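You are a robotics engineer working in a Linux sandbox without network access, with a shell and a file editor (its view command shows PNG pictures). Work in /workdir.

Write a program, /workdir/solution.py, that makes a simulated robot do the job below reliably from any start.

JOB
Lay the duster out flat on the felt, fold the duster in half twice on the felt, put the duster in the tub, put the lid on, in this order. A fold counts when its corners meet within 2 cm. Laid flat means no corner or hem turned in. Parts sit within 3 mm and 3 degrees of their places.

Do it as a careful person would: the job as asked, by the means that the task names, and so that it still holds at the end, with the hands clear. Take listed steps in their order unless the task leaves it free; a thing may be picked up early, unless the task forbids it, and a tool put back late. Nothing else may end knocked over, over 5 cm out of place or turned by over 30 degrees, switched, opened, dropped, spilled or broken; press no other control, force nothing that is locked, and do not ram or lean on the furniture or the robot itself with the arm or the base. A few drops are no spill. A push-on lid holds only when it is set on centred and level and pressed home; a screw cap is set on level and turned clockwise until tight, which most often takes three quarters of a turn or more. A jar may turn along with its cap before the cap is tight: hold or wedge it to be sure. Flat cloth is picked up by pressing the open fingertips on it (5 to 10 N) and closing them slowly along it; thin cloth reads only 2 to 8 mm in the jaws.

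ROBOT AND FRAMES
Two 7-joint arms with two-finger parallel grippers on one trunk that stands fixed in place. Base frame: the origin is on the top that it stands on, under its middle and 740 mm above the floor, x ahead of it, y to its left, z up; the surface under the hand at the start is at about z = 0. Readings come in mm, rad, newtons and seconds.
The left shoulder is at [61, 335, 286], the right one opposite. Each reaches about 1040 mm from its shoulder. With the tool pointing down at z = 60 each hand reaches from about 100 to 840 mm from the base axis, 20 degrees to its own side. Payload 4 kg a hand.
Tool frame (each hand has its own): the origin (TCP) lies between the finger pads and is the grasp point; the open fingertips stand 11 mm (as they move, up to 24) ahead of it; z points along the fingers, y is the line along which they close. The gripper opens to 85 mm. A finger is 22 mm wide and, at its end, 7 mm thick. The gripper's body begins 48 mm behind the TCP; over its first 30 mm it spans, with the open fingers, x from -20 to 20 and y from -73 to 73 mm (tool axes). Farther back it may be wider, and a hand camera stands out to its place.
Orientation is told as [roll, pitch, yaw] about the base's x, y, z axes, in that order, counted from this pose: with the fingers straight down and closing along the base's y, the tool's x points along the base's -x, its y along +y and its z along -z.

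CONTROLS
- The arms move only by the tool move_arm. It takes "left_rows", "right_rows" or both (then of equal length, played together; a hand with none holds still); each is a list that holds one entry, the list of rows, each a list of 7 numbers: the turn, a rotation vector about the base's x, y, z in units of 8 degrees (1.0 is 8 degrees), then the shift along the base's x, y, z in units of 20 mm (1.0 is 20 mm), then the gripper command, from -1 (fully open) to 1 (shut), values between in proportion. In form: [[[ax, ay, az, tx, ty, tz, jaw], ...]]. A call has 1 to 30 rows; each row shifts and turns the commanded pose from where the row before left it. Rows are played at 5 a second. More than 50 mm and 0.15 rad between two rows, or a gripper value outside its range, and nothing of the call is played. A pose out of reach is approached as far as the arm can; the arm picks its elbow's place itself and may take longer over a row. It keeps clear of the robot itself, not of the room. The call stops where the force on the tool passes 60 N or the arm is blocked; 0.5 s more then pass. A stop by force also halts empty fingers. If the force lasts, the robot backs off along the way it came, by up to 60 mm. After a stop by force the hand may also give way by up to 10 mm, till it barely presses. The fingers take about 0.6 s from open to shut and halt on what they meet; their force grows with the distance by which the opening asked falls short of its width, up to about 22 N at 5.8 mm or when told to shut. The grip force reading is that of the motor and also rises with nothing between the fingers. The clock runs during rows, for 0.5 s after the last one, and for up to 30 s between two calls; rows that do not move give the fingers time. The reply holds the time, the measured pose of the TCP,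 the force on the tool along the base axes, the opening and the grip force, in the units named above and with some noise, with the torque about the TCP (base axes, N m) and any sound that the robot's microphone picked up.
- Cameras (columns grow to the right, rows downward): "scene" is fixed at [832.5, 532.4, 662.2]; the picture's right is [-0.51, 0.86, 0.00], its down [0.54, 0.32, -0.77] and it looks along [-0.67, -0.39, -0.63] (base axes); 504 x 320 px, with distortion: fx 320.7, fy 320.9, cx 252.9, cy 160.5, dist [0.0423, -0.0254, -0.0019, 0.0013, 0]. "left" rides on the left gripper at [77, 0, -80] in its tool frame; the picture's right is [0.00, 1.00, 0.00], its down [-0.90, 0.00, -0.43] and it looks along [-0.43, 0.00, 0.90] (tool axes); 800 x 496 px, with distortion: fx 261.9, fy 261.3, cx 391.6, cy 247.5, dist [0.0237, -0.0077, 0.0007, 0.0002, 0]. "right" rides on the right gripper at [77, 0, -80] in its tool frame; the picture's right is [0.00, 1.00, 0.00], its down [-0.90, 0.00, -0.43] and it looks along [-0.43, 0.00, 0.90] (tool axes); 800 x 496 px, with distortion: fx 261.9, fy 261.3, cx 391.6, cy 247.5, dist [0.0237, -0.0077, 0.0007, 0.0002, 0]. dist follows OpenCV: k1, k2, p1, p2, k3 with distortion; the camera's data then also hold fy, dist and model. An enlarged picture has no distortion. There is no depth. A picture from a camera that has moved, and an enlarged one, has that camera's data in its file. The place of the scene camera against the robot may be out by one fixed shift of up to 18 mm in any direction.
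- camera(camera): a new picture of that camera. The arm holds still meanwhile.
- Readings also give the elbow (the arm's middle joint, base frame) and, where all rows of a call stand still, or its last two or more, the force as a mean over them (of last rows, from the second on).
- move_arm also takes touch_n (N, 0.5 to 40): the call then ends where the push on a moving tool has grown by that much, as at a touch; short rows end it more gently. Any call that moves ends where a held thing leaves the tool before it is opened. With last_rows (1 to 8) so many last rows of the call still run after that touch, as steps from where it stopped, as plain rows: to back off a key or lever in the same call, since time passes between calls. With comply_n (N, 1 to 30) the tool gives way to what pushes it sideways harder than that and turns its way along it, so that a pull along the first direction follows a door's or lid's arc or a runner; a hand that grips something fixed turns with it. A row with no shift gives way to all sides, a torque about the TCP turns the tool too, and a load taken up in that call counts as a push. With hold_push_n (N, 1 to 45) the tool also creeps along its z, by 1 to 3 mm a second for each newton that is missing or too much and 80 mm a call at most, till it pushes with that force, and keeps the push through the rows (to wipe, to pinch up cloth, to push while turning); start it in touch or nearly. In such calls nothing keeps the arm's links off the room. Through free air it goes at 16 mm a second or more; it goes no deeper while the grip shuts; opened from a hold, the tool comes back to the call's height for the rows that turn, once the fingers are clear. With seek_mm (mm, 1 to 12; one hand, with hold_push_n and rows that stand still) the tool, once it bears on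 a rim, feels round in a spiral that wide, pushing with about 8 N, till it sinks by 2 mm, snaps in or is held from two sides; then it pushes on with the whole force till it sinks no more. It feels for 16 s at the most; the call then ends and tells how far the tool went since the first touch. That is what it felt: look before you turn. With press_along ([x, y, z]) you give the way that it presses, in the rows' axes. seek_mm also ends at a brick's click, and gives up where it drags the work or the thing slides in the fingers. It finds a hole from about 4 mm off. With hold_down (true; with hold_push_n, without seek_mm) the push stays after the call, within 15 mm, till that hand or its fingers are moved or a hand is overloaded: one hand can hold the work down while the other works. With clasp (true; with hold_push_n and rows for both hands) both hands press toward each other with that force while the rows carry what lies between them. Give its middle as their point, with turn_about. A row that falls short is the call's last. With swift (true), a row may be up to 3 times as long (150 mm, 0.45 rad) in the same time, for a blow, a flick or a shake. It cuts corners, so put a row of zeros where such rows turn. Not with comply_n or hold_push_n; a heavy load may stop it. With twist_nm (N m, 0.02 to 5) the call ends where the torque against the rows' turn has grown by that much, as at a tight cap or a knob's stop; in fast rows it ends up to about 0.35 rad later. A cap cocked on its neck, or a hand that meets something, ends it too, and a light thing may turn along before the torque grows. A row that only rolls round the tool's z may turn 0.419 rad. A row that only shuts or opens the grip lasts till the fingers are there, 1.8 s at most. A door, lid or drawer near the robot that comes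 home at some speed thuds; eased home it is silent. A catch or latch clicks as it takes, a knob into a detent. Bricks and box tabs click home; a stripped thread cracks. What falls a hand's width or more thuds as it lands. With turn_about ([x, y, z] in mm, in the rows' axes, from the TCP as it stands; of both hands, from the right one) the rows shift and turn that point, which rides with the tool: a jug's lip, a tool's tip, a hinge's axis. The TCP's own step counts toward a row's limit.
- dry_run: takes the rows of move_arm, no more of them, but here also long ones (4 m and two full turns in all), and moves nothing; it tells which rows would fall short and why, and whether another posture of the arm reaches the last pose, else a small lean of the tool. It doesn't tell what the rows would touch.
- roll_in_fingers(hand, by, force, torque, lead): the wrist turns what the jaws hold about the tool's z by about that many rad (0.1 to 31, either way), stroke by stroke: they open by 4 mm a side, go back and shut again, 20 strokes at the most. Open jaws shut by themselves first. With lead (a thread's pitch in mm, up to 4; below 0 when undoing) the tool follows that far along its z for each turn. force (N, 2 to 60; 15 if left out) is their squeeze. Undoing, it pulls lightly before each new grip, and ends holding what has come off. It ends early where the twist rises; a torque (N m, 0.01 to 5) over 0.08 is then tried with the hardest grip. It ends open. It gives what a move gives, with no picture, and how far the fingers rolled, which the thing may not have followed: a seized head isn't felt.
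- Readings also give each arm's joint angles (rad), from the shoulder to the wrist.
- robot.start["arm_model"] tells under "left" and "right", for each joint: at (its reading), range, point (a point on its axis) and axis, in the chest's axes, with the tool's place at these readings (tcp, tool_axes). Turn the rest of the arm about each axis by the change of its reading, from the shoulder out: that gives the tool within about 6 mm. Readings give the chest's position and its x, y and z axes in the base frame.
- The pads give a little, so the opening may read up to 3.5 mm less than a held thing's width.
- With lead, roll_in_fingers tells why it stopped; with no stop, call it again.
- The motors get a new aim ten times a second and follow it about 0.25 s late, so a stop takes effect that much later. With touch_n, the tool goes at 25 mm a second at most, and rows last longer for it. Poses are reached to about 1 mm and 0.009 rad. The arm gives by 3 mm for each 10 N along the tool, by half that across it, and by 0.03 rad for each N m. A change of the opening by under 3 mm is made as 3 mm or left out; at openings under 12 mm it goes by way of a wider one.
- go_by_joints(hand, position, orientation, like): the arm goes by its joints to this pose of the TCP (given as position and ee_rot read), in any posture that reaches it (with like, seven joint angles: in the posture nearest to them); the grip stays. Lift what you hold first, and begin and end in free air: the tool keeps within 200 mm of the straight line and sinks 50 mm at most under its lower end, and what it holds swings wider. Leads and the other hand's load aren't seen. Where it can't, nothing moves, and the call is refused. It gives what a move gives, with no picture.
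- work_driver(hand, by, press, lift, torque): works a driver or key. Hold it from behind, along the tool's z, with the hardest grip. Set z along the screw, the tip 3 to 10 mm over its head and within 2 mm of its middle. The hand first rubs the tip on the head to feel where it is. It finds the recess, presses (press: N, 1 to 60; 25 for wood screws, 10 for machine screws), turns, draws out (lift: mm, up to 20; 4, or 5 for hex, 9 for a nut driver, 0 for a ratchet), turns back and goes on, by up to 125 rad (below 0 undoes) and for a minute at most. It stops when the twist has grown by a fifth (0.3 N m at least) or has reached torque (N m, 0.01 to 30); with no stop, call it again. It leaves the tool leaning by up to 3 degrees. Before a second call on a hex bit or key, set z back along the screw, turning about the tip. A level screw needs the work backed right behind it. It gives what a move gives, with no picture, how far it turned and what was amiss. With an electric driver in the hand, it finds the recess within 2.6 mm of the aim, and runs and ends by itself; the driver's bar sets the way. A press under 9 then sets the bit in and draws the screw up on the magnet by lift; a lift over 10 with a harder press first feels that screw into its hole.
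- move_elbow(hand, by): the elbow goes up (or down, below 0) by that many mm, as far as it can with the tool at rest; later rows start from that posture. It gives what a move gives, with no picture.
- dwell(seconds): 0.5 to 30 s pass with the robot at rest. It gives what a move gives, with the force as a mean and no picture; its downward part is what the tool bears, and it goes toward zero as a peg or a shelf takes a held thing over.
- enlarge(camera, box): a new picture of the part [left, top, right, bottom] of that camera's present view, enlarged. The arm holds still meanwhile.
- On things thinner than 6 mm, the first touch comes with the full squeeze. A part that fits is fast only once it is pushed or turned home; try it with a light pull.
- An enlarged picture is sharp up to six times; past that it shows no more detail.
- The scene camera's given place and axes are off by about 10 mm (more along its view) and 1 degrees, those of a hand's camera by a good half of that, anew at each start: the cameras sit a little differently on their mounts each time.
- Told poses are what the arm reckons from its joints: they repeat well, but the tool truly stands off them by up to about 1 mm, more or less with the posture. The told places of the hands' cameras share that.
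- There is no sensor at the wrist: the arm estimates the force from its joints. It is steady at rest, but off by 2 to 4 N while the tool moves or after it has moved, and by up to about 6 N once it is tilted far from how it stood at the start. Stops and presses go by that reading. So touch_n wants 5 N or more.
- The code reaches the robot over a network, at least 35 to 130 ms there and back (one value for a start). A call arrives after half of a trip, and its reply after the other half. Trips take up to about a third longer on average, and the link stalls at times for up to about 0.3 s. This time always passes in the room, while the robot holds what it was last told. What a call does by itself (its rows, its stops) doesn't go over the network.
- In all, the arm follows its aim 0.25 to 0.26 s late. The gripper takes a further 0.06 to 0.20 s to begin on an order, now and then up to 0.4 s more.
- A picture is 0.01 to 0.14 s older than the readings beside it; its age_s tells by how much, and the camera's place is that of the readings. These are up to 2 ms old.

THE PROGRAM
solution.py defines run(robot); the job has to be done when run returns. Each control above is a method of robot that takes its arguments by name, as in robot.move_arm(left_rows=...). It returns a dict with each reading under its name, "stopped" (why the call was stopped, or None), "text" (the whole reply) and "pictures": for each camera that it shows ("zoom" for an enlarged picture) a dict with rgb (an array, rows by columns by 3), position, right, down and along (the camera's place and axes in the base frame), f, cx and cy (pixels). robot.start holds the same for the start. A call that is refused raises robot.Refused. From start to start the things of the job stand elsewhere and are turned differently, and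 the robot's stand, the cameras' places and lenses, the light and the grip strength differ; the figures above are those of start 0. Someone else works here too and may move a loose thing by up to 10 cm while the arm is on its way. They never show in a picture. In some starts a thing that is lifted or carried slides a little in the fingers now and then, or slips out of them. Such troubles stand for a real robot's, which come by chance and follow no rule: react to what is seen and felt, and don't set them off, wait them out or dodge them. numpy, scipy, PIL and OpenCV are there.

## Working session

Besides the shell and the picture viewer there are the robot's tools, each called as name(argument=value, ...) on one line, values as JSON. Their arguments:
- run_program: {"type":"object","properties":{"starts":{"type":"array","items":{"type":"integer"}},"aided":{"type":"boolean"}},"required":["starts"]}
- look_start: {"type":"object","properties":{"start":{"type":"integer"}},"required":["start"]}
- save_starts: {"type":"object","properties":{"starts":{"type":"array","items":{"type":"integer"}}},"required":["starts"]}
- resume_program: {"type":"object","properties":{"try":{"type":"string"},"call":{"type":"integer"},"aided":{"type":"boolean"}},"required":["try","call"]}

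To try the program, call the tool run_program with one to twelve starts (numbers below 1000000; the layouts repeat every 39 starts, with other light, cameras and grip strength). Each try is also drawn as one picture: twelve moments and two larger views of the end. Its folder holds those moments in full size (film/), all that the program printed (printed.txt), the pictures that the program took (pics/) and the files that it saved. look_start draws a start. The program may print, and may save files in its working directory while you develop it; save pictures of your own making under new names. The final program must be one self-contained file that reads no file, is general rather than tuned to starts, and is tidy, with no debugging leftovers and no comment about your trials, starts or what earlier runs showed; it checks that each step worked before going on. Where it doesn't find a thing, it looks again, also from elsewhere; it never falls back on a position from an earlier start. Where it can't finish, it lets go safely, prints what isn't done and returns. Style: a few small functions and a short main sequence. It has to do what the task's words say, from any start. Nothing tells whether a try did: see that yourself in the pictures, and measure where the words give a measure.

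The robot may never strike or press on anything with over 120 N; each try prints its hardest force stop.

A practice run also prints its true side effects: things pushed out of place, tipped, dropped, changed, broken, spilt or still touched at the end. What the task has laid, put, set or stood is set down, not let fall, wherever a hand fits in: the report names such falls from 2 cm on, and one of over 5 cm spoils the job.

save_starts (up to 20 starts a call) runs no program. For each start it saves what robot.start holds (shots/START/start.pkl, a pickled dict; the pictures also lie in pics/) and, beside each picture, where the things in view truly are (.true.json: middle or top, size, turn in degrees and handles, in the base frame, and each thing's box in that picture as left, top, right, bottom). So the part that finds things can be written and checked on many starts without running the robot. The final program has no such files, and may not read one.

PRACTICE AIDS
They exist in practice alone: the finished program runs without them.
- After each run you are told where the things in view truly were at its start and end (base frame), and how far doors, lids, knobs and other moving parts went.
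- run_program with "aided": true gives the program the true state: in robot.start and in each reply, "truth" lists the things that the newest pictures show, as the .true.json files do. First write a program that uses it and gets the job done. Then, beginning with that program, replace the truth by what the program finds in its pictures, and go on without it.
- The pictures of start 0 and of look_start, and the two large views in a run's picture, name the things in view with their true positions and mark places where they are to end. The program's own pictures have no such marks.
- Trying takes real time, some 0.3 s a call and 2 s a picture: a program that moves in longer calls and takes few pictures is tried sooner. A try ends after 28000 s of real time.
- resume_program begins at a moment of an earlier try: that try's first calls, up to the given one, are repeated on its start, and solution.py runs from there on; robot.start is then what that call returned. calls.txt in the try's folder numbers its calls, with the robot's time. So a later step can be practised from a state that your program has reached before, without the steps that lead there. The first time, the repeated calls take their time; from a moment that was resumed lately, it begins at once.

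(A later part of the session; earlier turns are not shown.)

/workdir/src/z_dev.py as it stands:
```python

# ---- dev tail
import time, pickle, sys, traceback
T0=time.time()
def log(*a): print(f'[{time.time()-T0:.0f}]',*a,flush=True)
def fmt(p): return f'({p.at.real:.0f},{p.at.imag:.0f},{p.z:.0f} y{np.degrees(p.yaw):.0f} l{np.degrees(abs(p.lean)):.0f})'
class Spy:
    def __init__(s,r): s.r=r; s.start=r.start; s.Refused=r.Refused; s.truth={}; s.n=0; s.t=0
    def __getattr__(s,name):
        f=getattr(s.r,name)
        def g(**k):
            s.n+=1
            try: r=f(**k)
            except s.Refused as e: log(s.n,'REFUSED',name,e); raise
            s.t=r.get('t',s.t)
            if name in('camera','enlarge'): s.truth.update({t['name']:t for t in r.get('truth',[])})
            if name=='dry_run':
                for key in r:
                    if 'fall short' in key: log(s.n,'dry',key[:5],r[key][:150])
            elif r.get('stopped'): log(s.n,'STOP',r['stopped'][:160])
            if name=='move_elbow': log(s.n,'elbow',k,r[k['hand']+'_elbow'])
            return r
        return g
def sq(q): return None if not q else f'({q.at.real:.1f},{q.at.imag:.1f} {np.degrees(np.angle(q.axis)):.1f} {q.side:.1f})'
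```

run_program(starts=[0,1,4,8,9,2,32,7])

```text
start 0: the program crashed; ended at 0 s after 3 calls; force stops 0; side effects: none; picture: runs/021_start0/film.png
truly, at the start (base frame, mm): duster middle [-9.0, -154.0, 16.0], its own corners [[81.0, -175.0, 1.0], [29.0, -241.0, 6.0], [-81.0, -88.0, 1.0], [52.0, -79.0, 4.0]], 28% lying open; felt top [262.0, 64.0, 0.0], turned 45.0 degrees; duster tub top [531.0, 183.0, 4.0], turned 128.0 degrees; tub middle [531.0, 183.0, 25.0], turned 128.0 degrees; tub lid middle [313.0, 358.0, 17.0], turned 27.0 degrees
truly, at the end (base frame, mm): duster middle [-9.0, -154.0, 16.0], its own corners [[81.0, -175.0, 1.0], [29.0, -241.0, 6.0], [-81.0, -88.0, 1.0], [52.0, -79.0, 4.0]], 28% lying open; felt top [262.0, 64.0, 0.0], turned 45.0 degrees; duster tub top [531.0, 183.0, 4.0], turned 128.0 degrees; tub middle [531.0, 183.0, 25.0], turned 128.0 degrees; tub lid middle [313.0, 358.0, 17.0], turned 27.0 degrees
[0] t0 19:31:30
Traceback (most recent call last):
  File "solution.py", line 561, in run
    survey(b)
    ~~~~~~^^^
  File "solution.py", line 527, in survey
    views += bench.calibrate(hand)
             ~~~~~~~~~~~~~~~^^^^^^
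  File "solution.py", line 484, in calibrate
    views.append(self.view_from([outlook], close=False))
                 ~~~~~~~~~~~~~~^^^^^^^^^^^^^^^^^^^^^^^^
  File "solution.py", line 467, in view_from
    self.go_alone(hand, pose)
    ~~~~~~~~~~~~~^^^^^^^^^^^^
  File "solution.py", line 441, in go_alone
    rest = self.resting(other, (hand, pose))
  File "solution.py", line 437, in resting
    + [(cost(now) - 0.5, now)] * (now.z > 150), key=cost_of)[1]
      ~~~~~~~~~~~~~~~~~~~~~~~~~^~~~~~~~~~~~~~~
TypeError: can't multiply sequence by non-int of type 'numpy.bool'

start 1: the program crashed; ended at 0 s after 3 calls; force stops 0; side effects: none; picture: runs/021_start1/film.png
truly, at the start (base frame, mm): duster middle [-148.0, 120.0, 18.0], its own corners [[-137.0, 37.0, 1.0], [-218.0, 61.0, 6.0], [-107.0, 194.0, 1.0], [-67.0, 81.0, 1.0]], 27% lying open; felt top [134.0, -191.0, 0.0], turned -45.0 degrees; duster tub top [278.0, -461.0, 4.0], turned 129.0 degrees; tub middle [278.0, -461.0, 25.0], turned 129.0 degrees; tub lid middle [447.0, -245.0, 17.0], turned -117.0 degrees
truly, at the end (base frame, mm): duster middle [-148.0, 120.0, 18.0], its own corners [[-137.0, 37.0, 1.0], [-218.0, 61.0, 6.0], [-107.0, 194.0, 1.0], [-67.0, 81.0, 1.0]], 27% lying open; felt top [134.0, -191.0, 0.0], turned -45.0 degrees; duster tub top [278.0, -461.0, 4.0], turned 129.0 degrees; tub middle [278.0, -461.0, 25.0], turned 129.0 degrees; tub lid middle [447.0, -245.0, 17.0], turned -117.0 degrees
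[0] t0 19:31:07
Traceback (most recent call last):
  File "solution.py", line 561, in run
    survey(b)
    ~~~~~~^^^
  File "solution.py", line 527, in survey
    views += bench.calibrate(hand)
             ~~~~~~~~~~~~~~~^^^^^^
  File "solution.py", line 484, in calibrate
    views.append(self.view_from([outlook], close=False))
                 ~~~~~~~~~~~~~~^^^^^^^^^^^^^^^^^^^^^^^^
  File "solution.py", line 467, in view_from
    self.go_alone(hand, pose)
    ~~~~~~~~~~~~~^^^^^^^^^^^^
  File "solution.py", line 441, in go_alone
    rest = self.resting(other, (hand, pose))
  File "solution.py", line 437, in resting
    + [(cost(now) - 0.5, now)] * (now.z > 150), key=cost_of)[1]
      ~~~~~~~~~~~~~~~~~~~~~~~~~^~~~~~~~~~~~~~~
TypeError: can't multiply sequence by non-int of type 'numpy.bool'

start 4: the program crashed; ended at 0 s after 3 calls; force stops 0; side effects: none; picture: runs/021_start4/film.png
truly, at the start (base frame, mm): duster middle [242.0, 443.0, 17.0], its own corners [[169.0, 367.0, 1.0], [146.0, 443.0, 6.0], [339.0, 484.0, 1.0], [297.0, 372.0, 1.0]], 26% lying open; felt top [160.0, 70.0, 0.0], turned -90.0 degrees; duster tub top [64.0, -166.0, 4.0], turned 90.0 degrees; tub middle [64.0, -166.0, 25.0], turned 90.0 degrees; tub lid middle [413.0, -197.0, 17.0], turned 152.0 degrees
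truly, at the end (base frame, mm): duster middle [242.0, 443.0, 17.0], its own corners [[169.0, 367.0, 1.0], [146.0, 443.0, 6.0], [339.0, 484.0, 1.0], [297.0, 372.0, 1.0]], 26% lying open; felt top [160.0, 70.0, 0.0], turned -90.0 degrees; duster tub top [64.0, -166.0, 4.0], turned 90.0 degrees; tub middle [64.0, -166.0, 25.0], turned 90.0 degrees; tub lid middle [413.0, -197.0, 17.0], turned 152.0 degrees
[0] t0 19:31:07
Traceback (most recent call last):
  File "solution.py", line 561, in run
    survey(b)
    ~~~~~~^^^
  File "solution.py", line 527, in survey
    views += bench.calibrate(hand)
             ~~~~~~~~~~~~~~~^^^^^^
  File "solution.py", line 484, in calibrate
    views.append(self.view_from([outlook], close=False))
                 ~~~~~~~~~~~~~~^^^^^^^^^^^^^^^^^^^^^^^^
  File "solution.py", line 467, in view_from
    self.go_alone(hand, pose)
    ~~~~~~~~~~~~~^^^^^^^^^^^^
  File "solution.py", line 441, in go_alone
    rest = self.resting(other, (hand, pose))
  File "solution.py", line 437, in resting
    + [(cost(now) - 0.5, now)] * (now.z > 150), key=cost_of)[1]
      ~~~~~~~~~~~~~~~~~~~~~~~~~^~~~~~~~~~~~~~~
TypeError: can't multiply sequence by non-int of type 'numpy.bool'

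start 8: the program crashed; ended at 0 s after 3 calls; force stops 0; side effects: none; picture: runs/021_start8/film.png
truly, at the start (base frame, mm): duster middle [253.0, -220.0, 16.0], its own corners [[282.0, -286.0, 1.0], [217.0, -311.0, 17.0], [247.0, -143.0, 1.0], [325.0, -231.0, 2.0]], 26% lying open; felt top [417.0, -474.0, 0.0], turned -45.0 degrees; duster tub top [603.0, -748.0, 4.0], turned 51.0 degrees; tub middle [603.0, -748.0, 25.0], turned 51.0 degrees; tub lid middle [782.0, -469.0, 17.0], turned -114.0 degrees
truly, at the end (base frame, mm): duster middle [253.0, -220.0, 16.0], its own corners [[282.0, -286.0, 1.0], [217.0, -311.0, 17.0], [247.0, -143.0, 1.0], [325.0, -231.0, 2.0]], 26% lying open; felt top [417.0, -474.0, 0.0], turned -45.0 degrees; duster tub top [603.0, -748.0, 4.0], turned 51.0 degrees; tub middle [603.0, -748.0, 25.0], turned 51.0 degrees; tub lid middle [782.0, -469.0, 17.0], turned -114.0 degrees
[0] t0 19:31:07
Traceback (most recent call last):
  File "solution.py", line 561, in run
    survey(b)
    ~~~~~~^^^
  File "solution.py", line 527, in survey
    views += bench.calibrate(hand)
             ~~~~~~~~~~~~~~~^^^^^^
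  File "solution.py", line 484, in calibrate
    views.append(self.view_from([outlook], close=False))
                 ~~~~~~~~~~~~~~^^^^^^^^^^^^^^^^^^^^^^^^
  File "solution.py", line 467, in view_from
    self.go_alone(hand, pose)
    ~~~~~~~~~~~~~^^^^^^^^^^^^
  File "solution.py", line 441, in go_alone
    rest = self.resting(other, (hand, pose))
  File "solution.py", line 437, in resting
    + [(cost(now) - 0.5, now)] * (now.z > 150), key=cost_of)[1]
      ~~~~~~~~~~~~~~~~~~~~~~~~~^~~~~~~~~~~~~~~
TypeError: can't multiply sequence by non-int of type 'numpy.bool'

start 9: the program crashed; ended at 0 s after 3 calls; force stops 0; side effects: none; picture: runs/021_start9/film.png
truly, at the start (base frame, mm): duster middle [-87.0, -156.0, 17.0], its own corners [[17.0, -188.0, 2.0], [-40.0, -250.0, 10.0], [-147.0, -93.0, 1.0], [-55.0, -49.0, 1.0]], 29% lying open; felt top [262.0, 64.0, 0.0], turned 45.0 degrees; duster tub top [584.0, 226.0, 4.0], turned 48.0 degrees; tub middle [584.0, 226.0, 25.0], turned 48.0 degrees; tub lid middle [325.0, 392.0, 17.0], turned 85.0 degrees
truly, at the end (base frame, mm): duster middle [-87.0, -156.0, 17.0], its own corners [[17.0, -188.0, 2.0], [-40.0, -250.0, 10.0], [-147.0, -93.0, 1.0], [-55.0, -49.0, 1.0]], 29% lying open; felt top [262.0, 64.0, 0.0], turned 45.0 degrees; duster tub top [584.0, 226.0, 4.0], turned 48.0 degrees; tub middle [584.0, 226.0, 25.0], turned 48.0 degrees; tub lid middle [325.0, 392.0, 17.0], turned 85.0 degrees
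[0] t0 19:31:09
Traceback (most recent call last):
  File "solution.py", line 561, in run
    survey(b)
    ~~~~~~^^^
  File "solution.py", line 527, in survey
    views += bench.calibrate(hand)
             ~~~~~~~~~~~~~~~^^^^^^
  File "solution.py", line 484, in calibrate
    views.append(self.view_from([outlook], close=False))
                 ~~~~~~~~~~~~~~^^^^^^^^^^^^^^^^^^^^^^^^
  File "solution.py", line 467, in view_from
    self.go_alone(hand, pose)
    ~~~~~~~~~~~~~^^^^^^^^^^^^
  File "solution.py", line 441, in go_alone
    rest = self.resting(other, (hand, pose))
  File "solution.py", line 437, in resting
    + [(cost(now) - 0.5, now)] * (now.z > 150), key=cost_of)[1]
      ~~~~~~~~~~~~~~~~~~~~~~~~~^~~~~~~~~~~~~~~
TypeError: can't multiply sequence by non-int of type 'numpy.bool'

start 2: the program crashed; ended at 1 s after 3 calls; force stops 0; side effects: none; picture: runs/021_start2/film.png
truly, at the start (base frame, mm): duster middle [199.0, 77.0, 17.0], its own corners [[311.0, 62.0, 5.0], [261.0, -10.0, 6.0], [125.0, 131.0, 1.0], [252.0, 153.0, 4.0]], 29% lying open; felt top [474.0, 276.0, 0.0], turned 45.0 degrees; duster tub top [768.0, 477.0, 4.0], turned 46.0 degrees; tub middle [768.0, 477.0, 25.0], turned 46.0 degrees; tub lid middle [545.0, 630.0, 17.0], turned -54.0 degrees
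truly, at the end (base frame, mm): duster middle [199.0, 77.0, 17.0], its own corners [[311.0, 62.0, 5.0], [261.0, -10.0, 6.0], [125.0, 131.0, 1.0], [252.0, 153.0, 4.0]], 29% lying open; felt top [474.0, 276.0, 0.0], turned 45.0 degrees; duster tub top [768.0, 477.0, 4.0], turned 46.0 degrees; tub middle [768.0, 477.0, 25.0], turned 46.0 degrees; tub lid middle [545.0, 630.0, 17.0], turned -54.0 degrees
[0] t0 19:31:09
Traceback (most recent call last):
  File "solution.py", line 561, in run
    survey(b)
    ~~~~~~^^^
  File "solution.py", line 527, in survey
    views += bench.calibrate(hand)
             ~~~~~~~~~~~~~~~^^^^^^
  File "solution.py", line 484, in calibrate
    views.append(self.view_from([outlook], close=False))
                 ~~~~~~~~~~~~~~^^^^^^^^^^^^^^^^^^^^^^^^
  File "solution.py", line 467, in view_from
    self.go_alone(hand, pose)
    ~~~~~~~~~~~~~^^^^^^^^^^^^
  File "solution.py", line 441, in go_alone
    rest = self.resting(other, (hand, pose))
  File "solution.py", line 437, in resting
    + [(cost(now) - 0.5, now)] * (now.z > 150), key=cost_of)[1]
      ~~~~~~~~~~~~~~~~~~~~~~~~~^~~~~~~~~~~~~~~
TypeError: can't multiply sequence by non-int of type 'numpy.bool'

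start 32: the program crashed; ended at 0 s after 3 calls; force stops 0; side effects: none; picture: runs/021_start32/film.png
truly, at the start (base frame, mm): duster middle [-76.0, -179.0, 16.0], its own corners [[3.0, -145.0, 1.0], [17.0, -221.0, 4.0], [-172.0, -174.0, 1.0], [-141.0, -130.0, 1.0]], 26% lying open; felt top [262.0, 64.0, 0.0], turned 45.0 degrees; duster tub top [471.0, 169.0, 4.0], turned 176.0 degrees; tub middle [471.0, 169.0, 25.0], turned 176.0 degrees; tub lid middle [291.0, 409.0, 17.0], turned -156.0 degrees
truly, at the end (base frame, mm): duster middle [-76.0, -179.0, 16.0], its own corners [[3.0, -145.0, 1.0], [17.0, -221.0, 4.0], [-172.0, -174.0, 1.0], [-141.0, -130.0, 1.0]], 26% lying open; felt top [262.0, 64.0, 0.0], turned 45.0 degrees; duster tub top [471.0, 169.0, 4.0], turned 176.0 degrees; tub middle [471.0, 169.0, 25.0], turned 176.0 degrees; tub lid middle [291.0, 409.0, 17.0], turned -156.0 degrees
[0] t0 19:31:09
Traceback (most recent call last):
  File "solution.py", line 561, in run
    survey(b)
    ~~~~~~^^^
  File "solution.py", line 527, in survey
    views += bench.calibrate(hand)
             ~~~~~~~~~~~~~~~^^^^^^
  File "solution.py", line 484, in calibrate
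    views.append(self.view_from([outlook], close=False))
                 ~~~~~~~~~~~~~~^^^^^^^^^^^^^^^^^^^^^^^^
  File "solution.py", line 467, in view_from
    self.go_alone(hand, pose)
    ~~~~~~~~~~~~~^^^^^^^^^^^^
  File "solution.py", line 441, in go_alone
    rest = self.resting(other, (hand, pose))
  File "solution.py", line 437, in resting
    + [(cost(now) - 0.5, now)] * (now.z > 150), key=cost_of)[1]
      ~~~~~~~~~~~~~~~~~~~~~~~~~^~~~~~~~~~~~~~~
TypeError: can't multiply sequence by non-int of type 'numpy.bool'

start 7: the program crashed; ended at 0 s after 3 calls; force stops 0; side effects: none; picture: runs/021_start7/film.png
truly, at the start (base frame, mm): duster middle [235.0, 132.0, 16.0], its own corners [[339.0, 106.0, 1.0], [279.0, 40.0, 8.0], [152.0, 202.0, 1.0], [282.0, 224.0, 1.0]], 27% lying open; felt top [544.0, 346.0, 0.0], turned 45.0 degrees; duster tub top [744.0, 489.0, 4.0], turned 54.0 degrees; tub middle [744.0, 489.0, 25.0], turned 54.0 degrees; tub lid middle [565.0, 681.0, 17.0], turned -139.0 degrees
truly, at the end (base frame, mm): duster middle [235.0, 132.0, 16.0], its own corners [[339.0, 106.0, 1.0], [279.0, 40.0, 8.0], [152.0, 202.0, 1.0], [282.0, 224.0, 1.0]], 27% lying open; felt top [544.0, 346.0, 0.0], turned 45.0 degrees; duster tub top [744.0, 489.0, 4.0], turned 54.0 degrees; tub middle [744.0, 489.0, 25.0], turned 54.0 degrees; tub lid middle [565.0, 681.0, 17.0], turned -139.0 degrees
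[0] t0 19:31:31
Traceback (most recent call last):
  File "solution.py", line 561, in run
    survey(b)
    ~~~~~~^^^
  File "solution.py", line 527, in survey
    views += bench.calibrate(hand)
             ~~~~~~~~~~~~~~~^^^^^^
  File "solution.py", line 484, in calibrate
    views.append(self.view_from([outlook], close=False))
                 ~~~~~~~~~~~~~~^^^^^^^^^^^^^^^^^^^^^^^^
  File "solution.py", line 467, in view_from
    self.go_alone(hand, pose)
    ~~~~~~~~~~~~~^^^^^^^^^^^^
  File "solution.py", line 441, in go_alone
    rest = self.resting(other, (hand, pose))
  File "solution.py", line 437, in resting
    + [(cost(now) - 0.5, now)] * (now.z > 150), key=cost_of)[1]
      ~~~~~~~~~~~~~~~~~~~~~~~~~^~~~~~~~~~~~~~~
TypeError: can't multiply sequence by non-int of type 'numpy.bool'
```

```bash
cd /workdir; ls; ls src dev; wc -l src/*; cat dev/build.sh; cat src/a_head.py src/b_vision.py
```

```text
dev
pics
runs
shots
solution.py
src
start0
view
dev:
__pycache__
build.sh
col.py
mast.py
mont.py
r1.py
rect.py
sheet.py
t1.py
x.py

src:
a_head.py
b_vision.py
c_motion.py
d_bench.py
z_dev.py
   58 src/a_head.py
  149 src/b_vision.py
  187 src/c_motion.py
  139 src/d_bench.py
   24 src/z_dev.py
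  557 total
#!/bin/bash
cd /workdir/src; cat a_head.py b_vision.py c_motion.py d_bench.py $(ls e_*.py f_*.py 2>/dev/null) z_dev.py $1 > /workdir/solution.py; python -c "exec(open('/workdir/solution.py').read())"
"""Spread the duster on the felt, fold it twice, put it in the tub and put the lid on.

Places and directions on the table are complex numbers (x + iy, mm, base frame); angles are in rad.
"""
from collections import namedtuple
from itertools import combinations, product

import cv2
import numpy as np
from scipy.ndimage import gaussian_filter1d, maximum_filter1d
from scipy.optimize import least_squares
from scipy.spatial.transform import Rotation

Square = namedtuple('Square', 'at axis side')
Kind = namedtuple('Kind', 'name side top edge_colour')  # edge_colour: RGB mix that rises on leaving it
Pose = namedtuple('Pose', 'at z yaw lean')  # of the shut fingertips; lean points the way they slant
Grip = namedtuple('Grip', 'at inward')  # middle between the open fingers; the line they close along
Corner = namedtuple('Corner', 'at inward angle blunt index')

FELT = Kind('felt', 420, 0, (1, 0, -1))
TUB = Kind('tub', 190, 50, (0, 0, -1))
LID = Kind('lid', 192, 10, (2, -2, 0))
SEATED_LID = LID._replace(top=53)
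DUSTER_SIDE = 297
QUARTERS = 1j ** np.arange(4)

HANDS = ('left', 'right')
SHOULDER = {'left': 61 + 335j, 'right': 61 - 335j}
SHOULDER_Z, UPPER_ARM, FOREARM, WRIST_TO_TIP, TCP_TO_TIP, OPEN = 286, 421, 314, 333, 24, 85
MAST = -12 + 0j


class Hitch(Exception):
    """A step went wrong in a way that another try may mend."""


def unit(v):
    return v / abs(v)


def along(v, direction):
    return (v * np.conj(direction)).real


def xyz(at, z):
    return np.stack(np.broadcast_arrays(np.real(at), np.imag(at), z), -1).astype(float)


def grid(centre, half, step, axis=1):
    line = np.arange(-half, half + step / 2, step)
    return centre + axis * (line[None, :] + 1j * line[:, None])


def outside(square, points):
    """How far the points lie outside the square; below zero inside it."""
    local = (points - square.at) / square.axis
    return np.maximum(abs(local.real), abs(local.imag)) - square.side / 2


# ---------------------------------------------------------------- pictures

class View:
    """A picture with its camera's geometry; `mount` corrects the camera's told place and axes."""

    def __init__(self, picture, mount=np.zeros(6)):
        self.picture, self.mount = picture, mount
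        self.rgb = np.asarray(picture['rgb'], np.float32)
        self.red, self.blue, self.light = tones(self.rgb)
        self.wood = (abs(self.red) < 0.08) & (abs(self.blue) < 0.1) & (self.light > -0.35)

    def frame(self, mount):
        told = np.array([self.picture[k] for k in ('right', 'down', 'along')], float)
        axes = Rotation.from_rotvec(mount[3:] / 1000).as_matrix() @ told
        return np.array(self.picture['position']) + mount[:3] @ told, axes

    def rays(self, points, z):
        place, axes = self.frame(self.mount)
        return (xyz(points, z) - place) @ axes.T

    def landing(self, rays, z, mount):
        place, axes = self.frame(mount)
        ways = rays @ axes
        hits = place + ways * ((z - place[2]) / ways[:, 2])[:, None]
        return hits[:, 0] + 1j * hits[:, 1]

    def read(self, image, points, z):
        """The image's values at these points of the level plane z; zero where they are not in view."""
        lens, rays = self.picture, self.rays(points, z)
        x, y = (rays[..., i] / np.maximum(rays[..., 2], 1) for i in (0, 1))
        k1, k2, p1, p2 = lens.get('dist', np.zeros(5))[:4]
        r2 = x * x + y * y
        radial = 1 + k1 * r2 + k2 * r2 * r2
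        u = lens['cx'] + lens['f'] * (x * radial + 2 * p1 * x * y + p2 * (r2 + 2 * x * x))
        v = lens['cy'] + lens.get('fy', lens['f']) * (y * radial + 2 * p2 * x * y + p1 * (r2 + 2 * y * y))
        u[r2 > 3.5] = -9
        return cv2.remap(np.float32(image), np.float32(u), np.float32(v), cv2.INTER_LINEAR)

    def shows(self, kind):
        """Which pixels have that thing's colour."""
        if kind.name == 'lid':
            return self.red < -0.35
        grey = (abs(self.red + 0.19) < 0.08) & (abs(self.blue - 0.36) < 0.14)
        return grey & ((self.light > 0) if kind is TUB else (abs(self.light + 0.5) < 0.4))


def tones(rgb):
    """Log redness, blueness and lightness of each pixel, counted from those of the wooden top."""
    log = np.log(cv2.GaussianBlur(rgb, (0, 0), 0.7) + 4)
    tone = np.dstack([log[..., 0] - log[..., 1], log[..., 2] - log[..., 1], log[..., 1]])
    sample, wood = tone[::4, ::4].reshape(-1, 3), np.array([0.19, -0.37, 5.1])
    for spread in (0.15, 0.1, 0.07):
        like = sample[(abs(sample - wood) < [spread, spread, 0.4]).all(1)]
        if len(like) > 100:
            wood = np.median(like, 0)
    return np.moveaxis(tone - wood.astype(np.float32), -1, 0)


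def search(views, kind, around, radius):
    """The square of that kind that fits the views best, to some mm, or None."""
    step = 6
    points = grid(around, radius + kind.side * 0.7, step)
    votes = sum(view.read(view.shows(kind) - (1.0 * view.wood if kind is FELT else 0.5 * ~view.shows(kind)), points, kind.top)
                for view in views)
    size, box = len(points), round(kind.side / step) | 1
    middle, found = (size - 1) / 2, []
    for degrees in range(0, 90, 2):
        turned = cv2.warpAffine(votes, cv2.getRotationMatrix2D((middle, middle), degrees, 1), (size, size))
        inner, outer = (cv2.boxFilter(turned, -1, (n, n), normalize=False, borderType=cv2.BORDER_CONSTANT)
                        for n in (box, box + 8))
        _, score, _, (col, row) = cv2.minMaxLoc(2 * inner - outer)
        axis = np.exp(1j * np.radians(degrees))
        found.append((score, Square(around + axis * step * complex(col - middle, row - middle), axis, kind.side)))
    score, square = max(found, key=lambda entry: entry[0])
    return square if score > 0.3 * box * box else None


def edge_rays(view, kind, square, span):
    """Camera rays to the colour edges near the square's sides, and the side that each belongs to."""
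    offsets = np.arange(-span - 2, span + 2.1, 0.5)
    sides = np.repeat(QUARTERS, 40)
    feet = square.side * (0.5 + 1j * np.tile(np.linspace(-0.46, 0.46, 40), 4))
    points = square.at + square.axis * sides[:, None] * (feet[:, None] + offsets)
    profile = view.read(view.rgb @ np.float32(kind.edge_colour), points, kind.top)
    in_view = view.read(view.light > -1.2, points, kind.top)[:, :len(offsets) // 2 + 4].min(1) > 0.9
    slope = gaussian_filter1d(profile, 1.5, axis=1, order=1)
    rows, peak = np.arange(len(feet)), slope[:, 3:-3].argmax(1) + 3
    before, top, after = (slope[rows, peak + k] for k in (-1, 0, 1))
    shift = 0.5 * np.clip((before - after) / np.minimum(2 * (before - 2 * top + after), -1e-6), -1, 1)
    good = in_view & (top > 3)
    return view.rays(points[rows, peak] + square.axis * sides * shift, kind.top)[good], sides[good]


def refine(views, kind, square, calibrate=False):
    """Fits the square to its edges: with its apparent size, or else with the camera's mount. None if unseen."""
    for span in (16, 7, 3):
        edges = [edge_rays(view, kind, square, span) for view in views]

        def misses(x):
            mount = x[3:] if calibrate else views[0].mount
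            side = kind.side if calibrate else x[3]
            gaps = [along(view.landing(rays, kind.top, mount) - complex(*x[:2]), sides * np.exp(1j * x[2])) - side / 2
                    for view, (rays, sides) in zip(views, edges)]
            return np.concatenate(gaps + [x[3:] / 20 if calibrate else [(side - kind.side) / 20]])

        start = [square.at.real, square.at.imag, np.angle(square.axis), *(views[0].mount if calibrate else [square.side])]
        fit = least_squares(misses, start, loss='cauchy', f_scale=span / 6, x_scale='jac')
        square = Square(complex(*fit.x[:2]), np.exp(1j * fit.x[2]), kind.side if calibrate else fit.x[3])
        for view in views if calibrate else ():
            view.mount = fit.x[3:]
    return square if (abs(fit.fun) < 1).sum() > 50 * len(views) else None


def find_wall(views, felt):
    """The way from the felt to the wall, which faces the table's front edge, and its distance."""
    points = grid(felt.at, 720, 10, felt.axis)
    wood = sum(view.read(view.wood, points, 0) for view in views) > 0.9
    wood = cv2.morphologyEx(np.uint8(wood), cv2.MORPH_OPEN, np.ones((4, 4))) > 0
    ways = felt.axis * QUARTERS
    beyond = [wood[abs(points - felt.at - way * 330) < 100].mean() for way in ways]
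    back = -ways[np.argmin(beyond)]
    return back, np.clip(np.percentile(along(points[wood] - felt.at, back), 97), 400, 540)


def duster_ring(views, around, radius, step, felt, tub):
    """The duster's outline on the table as points 2 mm apart, anticlockwise, or None."""
    points = grid(around, radius, step)
    limit = np.where(outside(felt, points) < -3 * step, 0.03, -0.16)
    mask = np.zeros(points.shape, bool)
    for view in views:
        hue = view.read((view.red > -0.13) & (view.red < 0.15) & (view.light > -1.6), points, 2)
        mask |= (view.read(view.blue, points, 2) < limit) & (hue > 0.5)
    if tub:
        mask &= outside(tub, points) > 0
    mask = cv2.morphologyEx(np.uint8(mask), cv2.MORPH_OPEN, np.ones((2, 2) if step > 3 else (3, 3)))
    contours = cv2.findContours(mask, cv2.RETR_EXTERNAL, cv2.CHAIN_APPROX_NONE)[0]
    contour = max(contours, key=cv2.contourArea, default=None)
    if contour is None or cv2.contourArea(contour) * step ** 2 < 3000:
        return None
    ring = gaussian_filter1d(points[contour[:, 0, 1], contour[:, 0, 0]], 1, mode='wrap')
    ring = ring if area(ring) > 0 else ring[::-1]
    way = np.cumsum(abs(ring - np.roll(ring, 1)))
    return np.interp(np.arange(0, way[-1], 2), way, ring, period=way[-1])


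def area(ring):
    return (np.conj(ring) * np.roll(ring, -1)).imag.sum() / 2
```

```bash
cd /workdir; cat src/c_motion.py src/d_bench.py src/z_dev.py dev/r1.py
```

```text
# ---------------------------------------------------------------- arms

# Balls (x, y, height over the fingertips, radius) that cover a hand with its camera.
HAND_BALLS = np.array([(0, y * side, z, r) for y, z, r in ((20, 12, 10), (32, 50, 18), (44, 85, 20)) for side in (1, -1)]
                      + [(0, 0, z, 42) for z in (115, 165, 220, 275, 333)]
                      + [(-77, 0, 112, 24), (-60, 20, 195, 30), (-60, -20, 195, 30), (50, 0, 125, 20)], float)
MAST_BALLS = np.array([(-10, 0, 30, 46), (35, 0, 90, 26), (-20, 0, 90, 30), (-70, 0, 90, 26), (-110, 0, 90, 26)]
                      + [(-15 - 0.27 * z, 0, 100 + z, 20) for z in range(30, 700, 45)], float)
BASE_BALLS = np.array([(60, y, z, 48) for y in (330, -330) for z in range(30, 320, 55)], float)
JOINT_7_SENSE = {'left': -1, 'right': 1}
ANY_LEAN = [0j] + [size * np.exp(1j * way) for size in np.arange(0.15, 0.95, 0.15) for way in np.arange(12) * np.pi / 6]


def tilt(lean):
    return Rotation.from_rotvec([lean.imag, -lean.real, 0])


def attitude(pose):
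    return tilt(complex(pose.lean)) * Rotation.from_rotvec([0, 0, pose.yaw])


def backed_off(pose, distance):
    x, y, z = attitude(pose).apply([0, 0, distance])
    return pose._replace(at=pose.at + complex(x, y), z=pose.z + z)


def raised(poses, by):
    return {hand: pose._replace(z=pose.z + by) for hand, pose in poses.items()}


def between(a, b, share):
    return Pose(*(p + (q - p) * share for p, q in zip(a, b)))


def bearing(hand, at):
    return np.angle(at - SHOULDER[hand])


def wound(hand, at, yaw):
    """The same yaw, wound so that it lies in the last joint's range."""
    return bearing(hand, at) - (bearing(hand, at) - yaw) % (2 * np.pi)


def arm_balls(hand, pose):
    """Balls that cover the hand and the arm with its elbow up, and how far the posture nears the arm's limits."""
    turn = attitude(pose).as_matrix()
    tip, shoulder = xyz(pose.at, pose.z), xyz(SHOULDER[hand], SHOULDER_Z)
    wrist = tip + turn[:, 2] * WRIST_TO_TIP
    out, span = complex(*(wrist - shoulder)[:2]), np.linalg.norm(wrist - shoulder)
    rise = np.arctan2(wrist[2] - SHOULDER_Z, abs(out)) + np.arccos(
        np.clip((span ** 2 + UPPER_ARM ** 2 - FOREARM ** 2) / (2 * span * UPPER_ARM), -1, 1))
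    elbow = shoulder + UPPER_ARM * xyz(unit(out) * np.cos(rise), np.sin(rise))
    bend = np.arccos((elbow - wrist) @ turn[:, 2] / np.linalg.norm(elbow - wrist))
    excess = [(span - 700) / 10, (300 - span) / 15, (bend - 1.85) / 0.06, (-UPPER_ARM * np.cos(rise) - 40) / 25,
              (abs(pose.yaw - np.angle(out) + np.pi) - 2.2) / 0.2, (abs(np.angle(out)) - 2.4) / 0.2]
    links = np.vstack([np.linspace(wrist, elbow, 6)[1:], np.linspace(elbow, shoulder, 7)[1:-1]])
    hand_part = np.c_[tip + HAND_BALLS[:, :3] @ turn.T, HAND_BALLS[:, 3]]
    return np.vstack([hand_part, np.c_[links, np.full(len(links), 46)]]), excess


def gap(a, b):
    return (np.linalg.norm(a[:, None, :3] - b[None, :, :3], axis=2) - a[:, None, 3] - b[None, :, 3]).min()


def crowding(poses):
    """The cost of the two arms being near each other."""
    if len(poses) < 2:
        return 0
    return max(0, (25 - gap(*(arm_balls(hand, pose)[0] for hand, pose in poses.items()))) / 12) ** 2


class Arms:
    """Moves the hands along paths: lists of {hand: Pose}."""

    def __init__(self, robot):
        self.robot, self.state = robot, robot.start
        self.jaws = {hand: OPEN for hand in HANDS}

    def pose(self, hand):
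        turn = Rotation.from_euler('xyz', self.state[hand + '_ee_rot'])
        down = turn.apply([0, 0, -1])
        x, y, z = self.state[hand + '_position'] + TCP_TO_TIP * down
        lean = complex(*down[:2]) / np.sinc(np.arccos(np.clip(-down[2], -1, 1)) / np.pi)
        yaw = (tilt(lean).inv() * turn).as_rotvec()[2]
        near = bearing(hand, complex(x, y)) - np.pi + JOINT_7_SENSE[hand] * self.state[hand + '_joint angles'][6]
        return Pose(complex(x, y), z, near + np.angle(np.exp(1j * (yaw - near))), lean)

    def poses(self, hands=HANDS):
        return {hand: self.pose(hand) for hand in hands}

    def holds(self, hand):
        return self.jaws[hand] == 0 and self.state[hand + '_opening'] > 1.1

    def rows(self, path, step, turn):
        now, rows = self.poses({hand for stop in path for hand in stop}), {}
        for stop in path:
            goals = {**now, **stop}
            count = max(max(abs(complex(abs(b.at - a.at), b.z - a.z)) / step, (abs(b.yaw - a.yaw) + abs(b.lean - a.lean)) / turn)
                        for a, b in zip(now.values(), goals.values()))
            for hand in now:
                poses = [between(now[hand], goals[hand], share) for share in np.linspace(0, 1, int(count) + 2)]
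                places = np.array([xyz(*backed_off(pose, TCP_TO_TIP)[:2]) for pose in poses])
                turns = [(attitude(b) * attitude(a).inv()).as_rotvec(degrees=True) for a, b in zip(poses, poses[1:])]
                rows.setdefault(hand, []).extend(
                    np.r_[t / 8, shift / 20, 1 - 2 * self.jaws[hand] / OPEN].tolist() for t, shift in zip(turns, np.diff(places, axis=0)))
            now = goals
        return rows

    def can_follow(self, path):
        for coarse in (1, 2, 4, 8):
            rows = self.rows(path, 120 * coarse, 0.5 * coarse)
            if max(map(len, rows.values())) <= 30:
                break
        try:
            reply = self.robot.dry_run(**{hand + '_rows': [some] for hand, some in rows.items()})
        except self.robot.Refused:
            return False
        return not any('fall short' in key for key in reply)

    def play(self, rows, **options):
        """Plays the rows; tells why they were stopped, if they were."""
        for first in range(0, max(map(len, rows.values())), 30):
            self.state = self.robot.move_arm(**{hand + '_rows': [some[first:first + 30]] for hand, some in rows.items()}, **options)
            if self.state['stopped']:
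                return self.state['stopped']

    def follow(self, path, step=40):
        stopped = self.play(self.rows(path, step, 0.14))
        for hand, goal in path[-1].items():
            pose = self.pose(hand)
            if stopped or abs(pose.at - goal.at) > 8 or abs(pose.z - goal.z) > 15 or abs(pose.yaw - goal.yaw) > 0.1:
                raise Hitch(f'the {hand} hand did not get there: {stopped}')

    def feel(self, path, step, force):
        """Follows the path until a hand feels this force; tells whether it did."""
        return bool(self.play(self.rows(path, step, 0.14), touch_n=force))

    def set_jaws(self, hands, opening):
        self.jaws.update({hand: opening for hand in hands})
        self.play({hand: [[0] * 6 + [1 - 2 * opening / OPEN]] * 2 for hand in hands})

    def rub(self, shifts, opening, force, settle=3):
        """Presses the fingertips down and slowly sets the jaws, while each hand shifts as given."""
        rows, count = {}, int(max(abs(self.jaws[hand] - opening) for hand in shifts) // 4.5) + 1
        for hand, shift in shifts.items():
            widths = np.r_[[self.jaws[hand]] * settle, np.linspace(self.jaws[hand], opening, count + 1)[1:], [opening] * 2]
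            steps = np.r_[[0] * settle, [shift / count] * count, 0, 0] + 0.12 * (-1) ** np.arange(len(widths))
            rows[hand] = [[0, 0, 0, s.real / 20, s.imag / 20, 0, 1 - 2 * w / OPEN] for s, w in zip(steps + 0j, widths)]
            self.jaws[hand] = opening
        self.play(rows, hold_push_n=force)

    def travel(self, goals):
        """Takes the hands through the air to these poses, by the first way that is clear of the robot."""
        now = self.poses(goals)
        for height, swing, together in product((130, 300), (True, False), (True, False)):
            legs = {hand: air_way(hand, now[hand], goals[hand], height, swing) for hand in goals}
            if together:
                paths = [[dict(zip(legs, stop)) for stop in zip(*legs.values())]]
            else:
                paths = [[{hand: pose} for hand in order for pose in legs[hand]] for order in (HANDS, HANDS[::-1]) if len(goals) > 1]
            for path in paths:
                if self.can_follow(path):
                    self.follow(path)
                    return self.right_elbows(goals)
        raise Hitch('no clear way for the ' + ' and '.join(goals) + ' arm')

    def right_elbows(self, hands):
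        for hand in hands:
            wrist = backed_off(self.pose(hand), WRIST_TO_TIP).at
            elbow = complex(*self.state[hand + '_elbow'][:2])
            if abs(along(elbow - SHOULDER[hand], 1j * unit(wrist - SHOULDER[hand]))) > 70:
                try:
                    self.state = self.robot.move_elbow(hand=hand, by=150)
                except self.robot.Refused:
                    pass


def air_way(hand, start, goal, height, swing):
    """Up to the height, across (in a swing round the shoulder, or straight) and down."""
    a, b = (pose._replace(z=max(pose.z, height)) for pose in (start, goal))
    way = [between(a, b, share) for share in np.linspace(0, 1, 4)]
    if swing:
        arc = np.exp(np.linspace(np.log(a.at - SHOULDER[hand]), np.log(b.at - SHOULDER[hand]), 4))
        way = [pose._replace(at=SHOULDER[hand] + at) for pose, at in zip(way, arc)]
    return way + [goal]


# ---------------------------------------------------------------- the workplace

class Bench:
    """What is known of the table and the things on it, and the hands that work there."""

    def __init__(self, robot):
        self.robot, self.arms = robot, Arms(robot)
        self.random = np.random.default_rng(0)
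        self.mounts = {}
        self.felt = self.tub = self.lid = self.duster = self.wall = None

    def strain(self, hand, pose, in_tub=False):
        """The cost of a pose, from the arm's limits and from nearness to things; 0 is easy, 9 is out."""
        balls, excess = arm_balls(hand, pose)
        at, z, radius = balls[:, 0] + 1j * balls[:, 1], balls[:, 2], balls[:, 3]
        gaps = [gap(balls, MAST_BALLS) - 10, gap(balls[:len(HAND_BALLS)], BASE_BALLS) - 10, (z - radius)[4:].min(),
                self.wall[1] - 30 - (along(at - self.felt.at, self.wall[0]) + radius).max()]
        for thing, top in ((None if in_tub else self.tub, TUB.top), (self.lid, LID.top)):
            if thing:
                gaps.append((np.hypot(np.maximum(outside(thing, at), 0), np.maximum(z - top, 0)) - radius).min())
        return sum(max(0, e) ** 2 for e in excess + [(12 - g) / 5 for g in gaps])

    def stance(self, hand, pose, leans=ANY_LEAN, back=0, **options):
        """(cost, pose) for the easiest of these leans, added to the pose's own and then backed off along the tool."""
        best = np.inf, pose
        for lean in leans:
            if abs(lean) ** 2 * 6 >= best[0]:
                break
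            leant = backed_off(pose._replace(lean=pose.lean + lean), back)
            best = min(best, (abs(lean) ** 2 * 6 + self.strain(hand, leant, **options), leant), key=cost_of)
        return best

    def resting(self, hand, busy):
        """A pose for the idle hand, out of the busy one's way."""
        def cost(pose):
            apart = gap(arm_balls(hand, pose)[0], arm_balls(*busy)[0])
            return self.strain(hand, pose) - min(abs(pose.at - busy[1].at), 520) / 60 - min(apart, 150) / 50
        now = self.arms.pose(hand)
        places = SHOULDER[hand] + 380 * np.exp(1j * np.radians(np.arange(-90, 91, 15)))
        poses = [Pose(at, 230, bearing(hand, at) - np.pi, 0j) for at in places]
        return min([(cost(pose) + abs(pose.at - now.at) / 500, pose) for pose in poses]
                   + [(cost(now) - 0.5, now)] * (now.z > 150), key=cost_of)[1]

    def go_alone(self, hand, pose):
        other = HANDS[hand == 'left']
        rest = self.resting(other, (hand, pose))
        self.arms.travel({hand: pose} if rest == self.arms.pose(other) else {hand: pose, other: rest})

    def outlooks(self, at, back, hands=HANDS, axis=None):
        """(cost, hand, pose) for looking down on a place, the best first."""
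        found = []
        for hand, way in product(hands, (axis or self.felt.axis) * QUARTERS):
            yaw = wound(hand, at, np.angle(way))
            cost, pose = self.stance(hand, Pose(at + way * (300 - back) / 3.5, 0, yaw, 0j), back=back)
            x, y, _ = attitude(pose).apply([-77, 0, 104])
            cost += (abs(pose.at + complex(x, y) - at) / 80) ** 2 + abs(yaw - self.arms.pose(hand).yaw) / 4
            found.append((cost + abs(at - SHOULDER[hand]) / 500 + (hand not in self.mounts), hand, pose))
        return sorted(found, key=cost_of)

    def picture(self, camera, close=False):
        if close:
            picture = self.robot.enlarge(camera=camera, box=[140, 0, 660, 322])['pictures']['zoom']
        else:
            picture = self.robot.camera(camera=camera)['pictures'][camera]
        return View(picture, self.mounts.get(camera, np.zeros(6)))

    def view_from(self, outlooks, close=True):
        """A picture from the first of these outlooks that a hand gets to."""
        for _, hand, pose in outlooks[:4]:
            self.arms.jaws[hand] = OPEN
            try:
                self.go_alone(hand, pose)
            except Hitch:
                continue
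            return self.picture(hand, close)
        raise Hitch('no hand gets to look there')

    def all_views(self):
        return [self.picture(camera) for camera in ('scene',) + HANDS]

    def calibrate(self, hand):
        """Finds the felt exactly, and how the hand's camera sits on its mount, from views of the felt's edges."""
        views, outlooks = [], self.outlooks(self.felt.at, 380, [hand])
        ordered = sorted(outlooks[:3], key=lambda outlook: outlook[2].yaw)
        if abs(ordered[0][2].yaw - self.arms.pose(hand).yaw) > abs(ordered[-1][2].yaw - self.arms.pose(hand).yaw):
            ordered.reverse()
        for outlook in ordered:
            try:
                views.append(self.view_from([outlook], close=False))
            except Hitch:
                continue
        felt = len(views) > 1 and search(views, FELT, self.felt.at, 120)
        felt = felt and refine(views, FELT, felt, calibrate=True)
        if not felt:
            raise Hitch('the felt is not seen from above')
        self.felt, self.mounts[hand] = felt, views[0].mount
        return views

    def look_down(self, at, back, axis=None):
        """A close view of the place from above, by a calibrated camera."""
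        hand = self.outlooks(at, back, axis=axis)[0][1]
        if hand not in self.mounts:
            self.calibrate(hand)
        return self.view_from(self.outlooks(at, back, [hand], axis))

    def measure(self, kind, guess):
        """The tub's or the lid's exact place, looked for near the guess and then all over the table."""
        for _ in range(4):
            if guess:
                view = self.look_down(guess.at, 235 + kind.top, guess.axis)
                seen = search([view], kind, guess.at, 130)
                exact = seen and abs(seen.at - guess.at) < 30 and refine([view], kind, seen)
                if exact and abs(exact.side - kind.side) < 9:
                    return exact
            guess = guess and seen or search(self.all_views(), kind, self.felt.at, 550)
        raise Hitch(f'the {kind.name} is not to be seen')


def cost_of(entry):
    return entry[0]


def survey(bench):
    """Finds the felt, the wall, the tub and the lid."""
    views = bench.all_views()
    bench.felt = search(views, FELT, 300, 700)
    if not bench.felt:
        raise Hitch('the felt is not to be seen')
    bench.wall = find_wall(views, bench.felt)
    tub = search(views, TUB, bench.felt.at, 450)
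    hand = bench.outlooks((tub or bench.felt).at, 285)[0][1]
    views += bench.calibrate(hand)
    bench.wall = find_wall(views, bench.felt)
    bench.tub = bench.measure(TUB, tub)
    bench.lid = bench.measure(LID, search(views, LID, bench.felt.at, 550))
    ring = duster_ring(views, bench.felt.at, 650, 4, bench.felt, bench.tub)
    bench.duster = bench.felt.at if ring is None else ring.mean()


# ---- dev tail
import time, pickle, sys, traceback
T0=time.time()
def log(*a): print(f'[{time.time()-T0:.0f}]',*a,flush=True)
def fmt(p): return f'({p.at.real:.0f},{p.at.imag:.0f},{p.z:.0f} y{np.degrees(p.yaw):.0f} l{np.degrees(abs(p.lean)):.0f})'
class Spy:
    def __init__(s,r): s.r=r; s.start=r.start; s.Refused=r.Refused; s.truth={}; s.n=0; s.t=0
    def __getattr__(s,name):
        f=getattr(s.r,name)
        def g(**k):
            s.n+=1
            try: r=f(**k)
            except s.Refused as e: log(s.n,'REFUSED',name,e); raise
            s.t=r.get('t',s.t)
            if name in('camera','enlarge'): s.truth.update({t['name']:t for t in r.get('truth',[])})
            if name=='dry_run':
                for key in r:
                    if 'fall short' in key: log(s.n,'dry',key[:5],r[key][:150])
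            elif r.get('stopped'): log(s.n,'STOP',r['stopped'][:160])
            if name=='move_elbow': log(s.n,'elbow',k,r[k['hand']+'_elbow'])
            return r
        return g
def sq(q): return None if not q else f'({q.at.real:.1f},{q.at.imag:.1f} {np.degrees(np.angle(q.axis)):.1f} {q.side:.1f})'
def run(robot):
    spy=Spy(robot); b=Bench(spy)
    log('t0',time.strftime('%X'))
    survey(b)
    log('t',spy.t,'mount',{h:m.round(1) for h,m in b.mounts.items()},'felt',sq(b.felt),'tub',sq(b.tub),'lid',sq(b.lid),'wall',b.wall)
    o=b.outlooks(b.duster,250); log([(round(c,1),h,fmt(p)) for c,h,p in o])
    v=b.view_from(o); ring=duster_ring([v],b.duster,300,1.5,b.felt,b.tub); log('duster',b.duster,ring.mean(),area(ring))
    log('t1',time.strftime('%X'))
```

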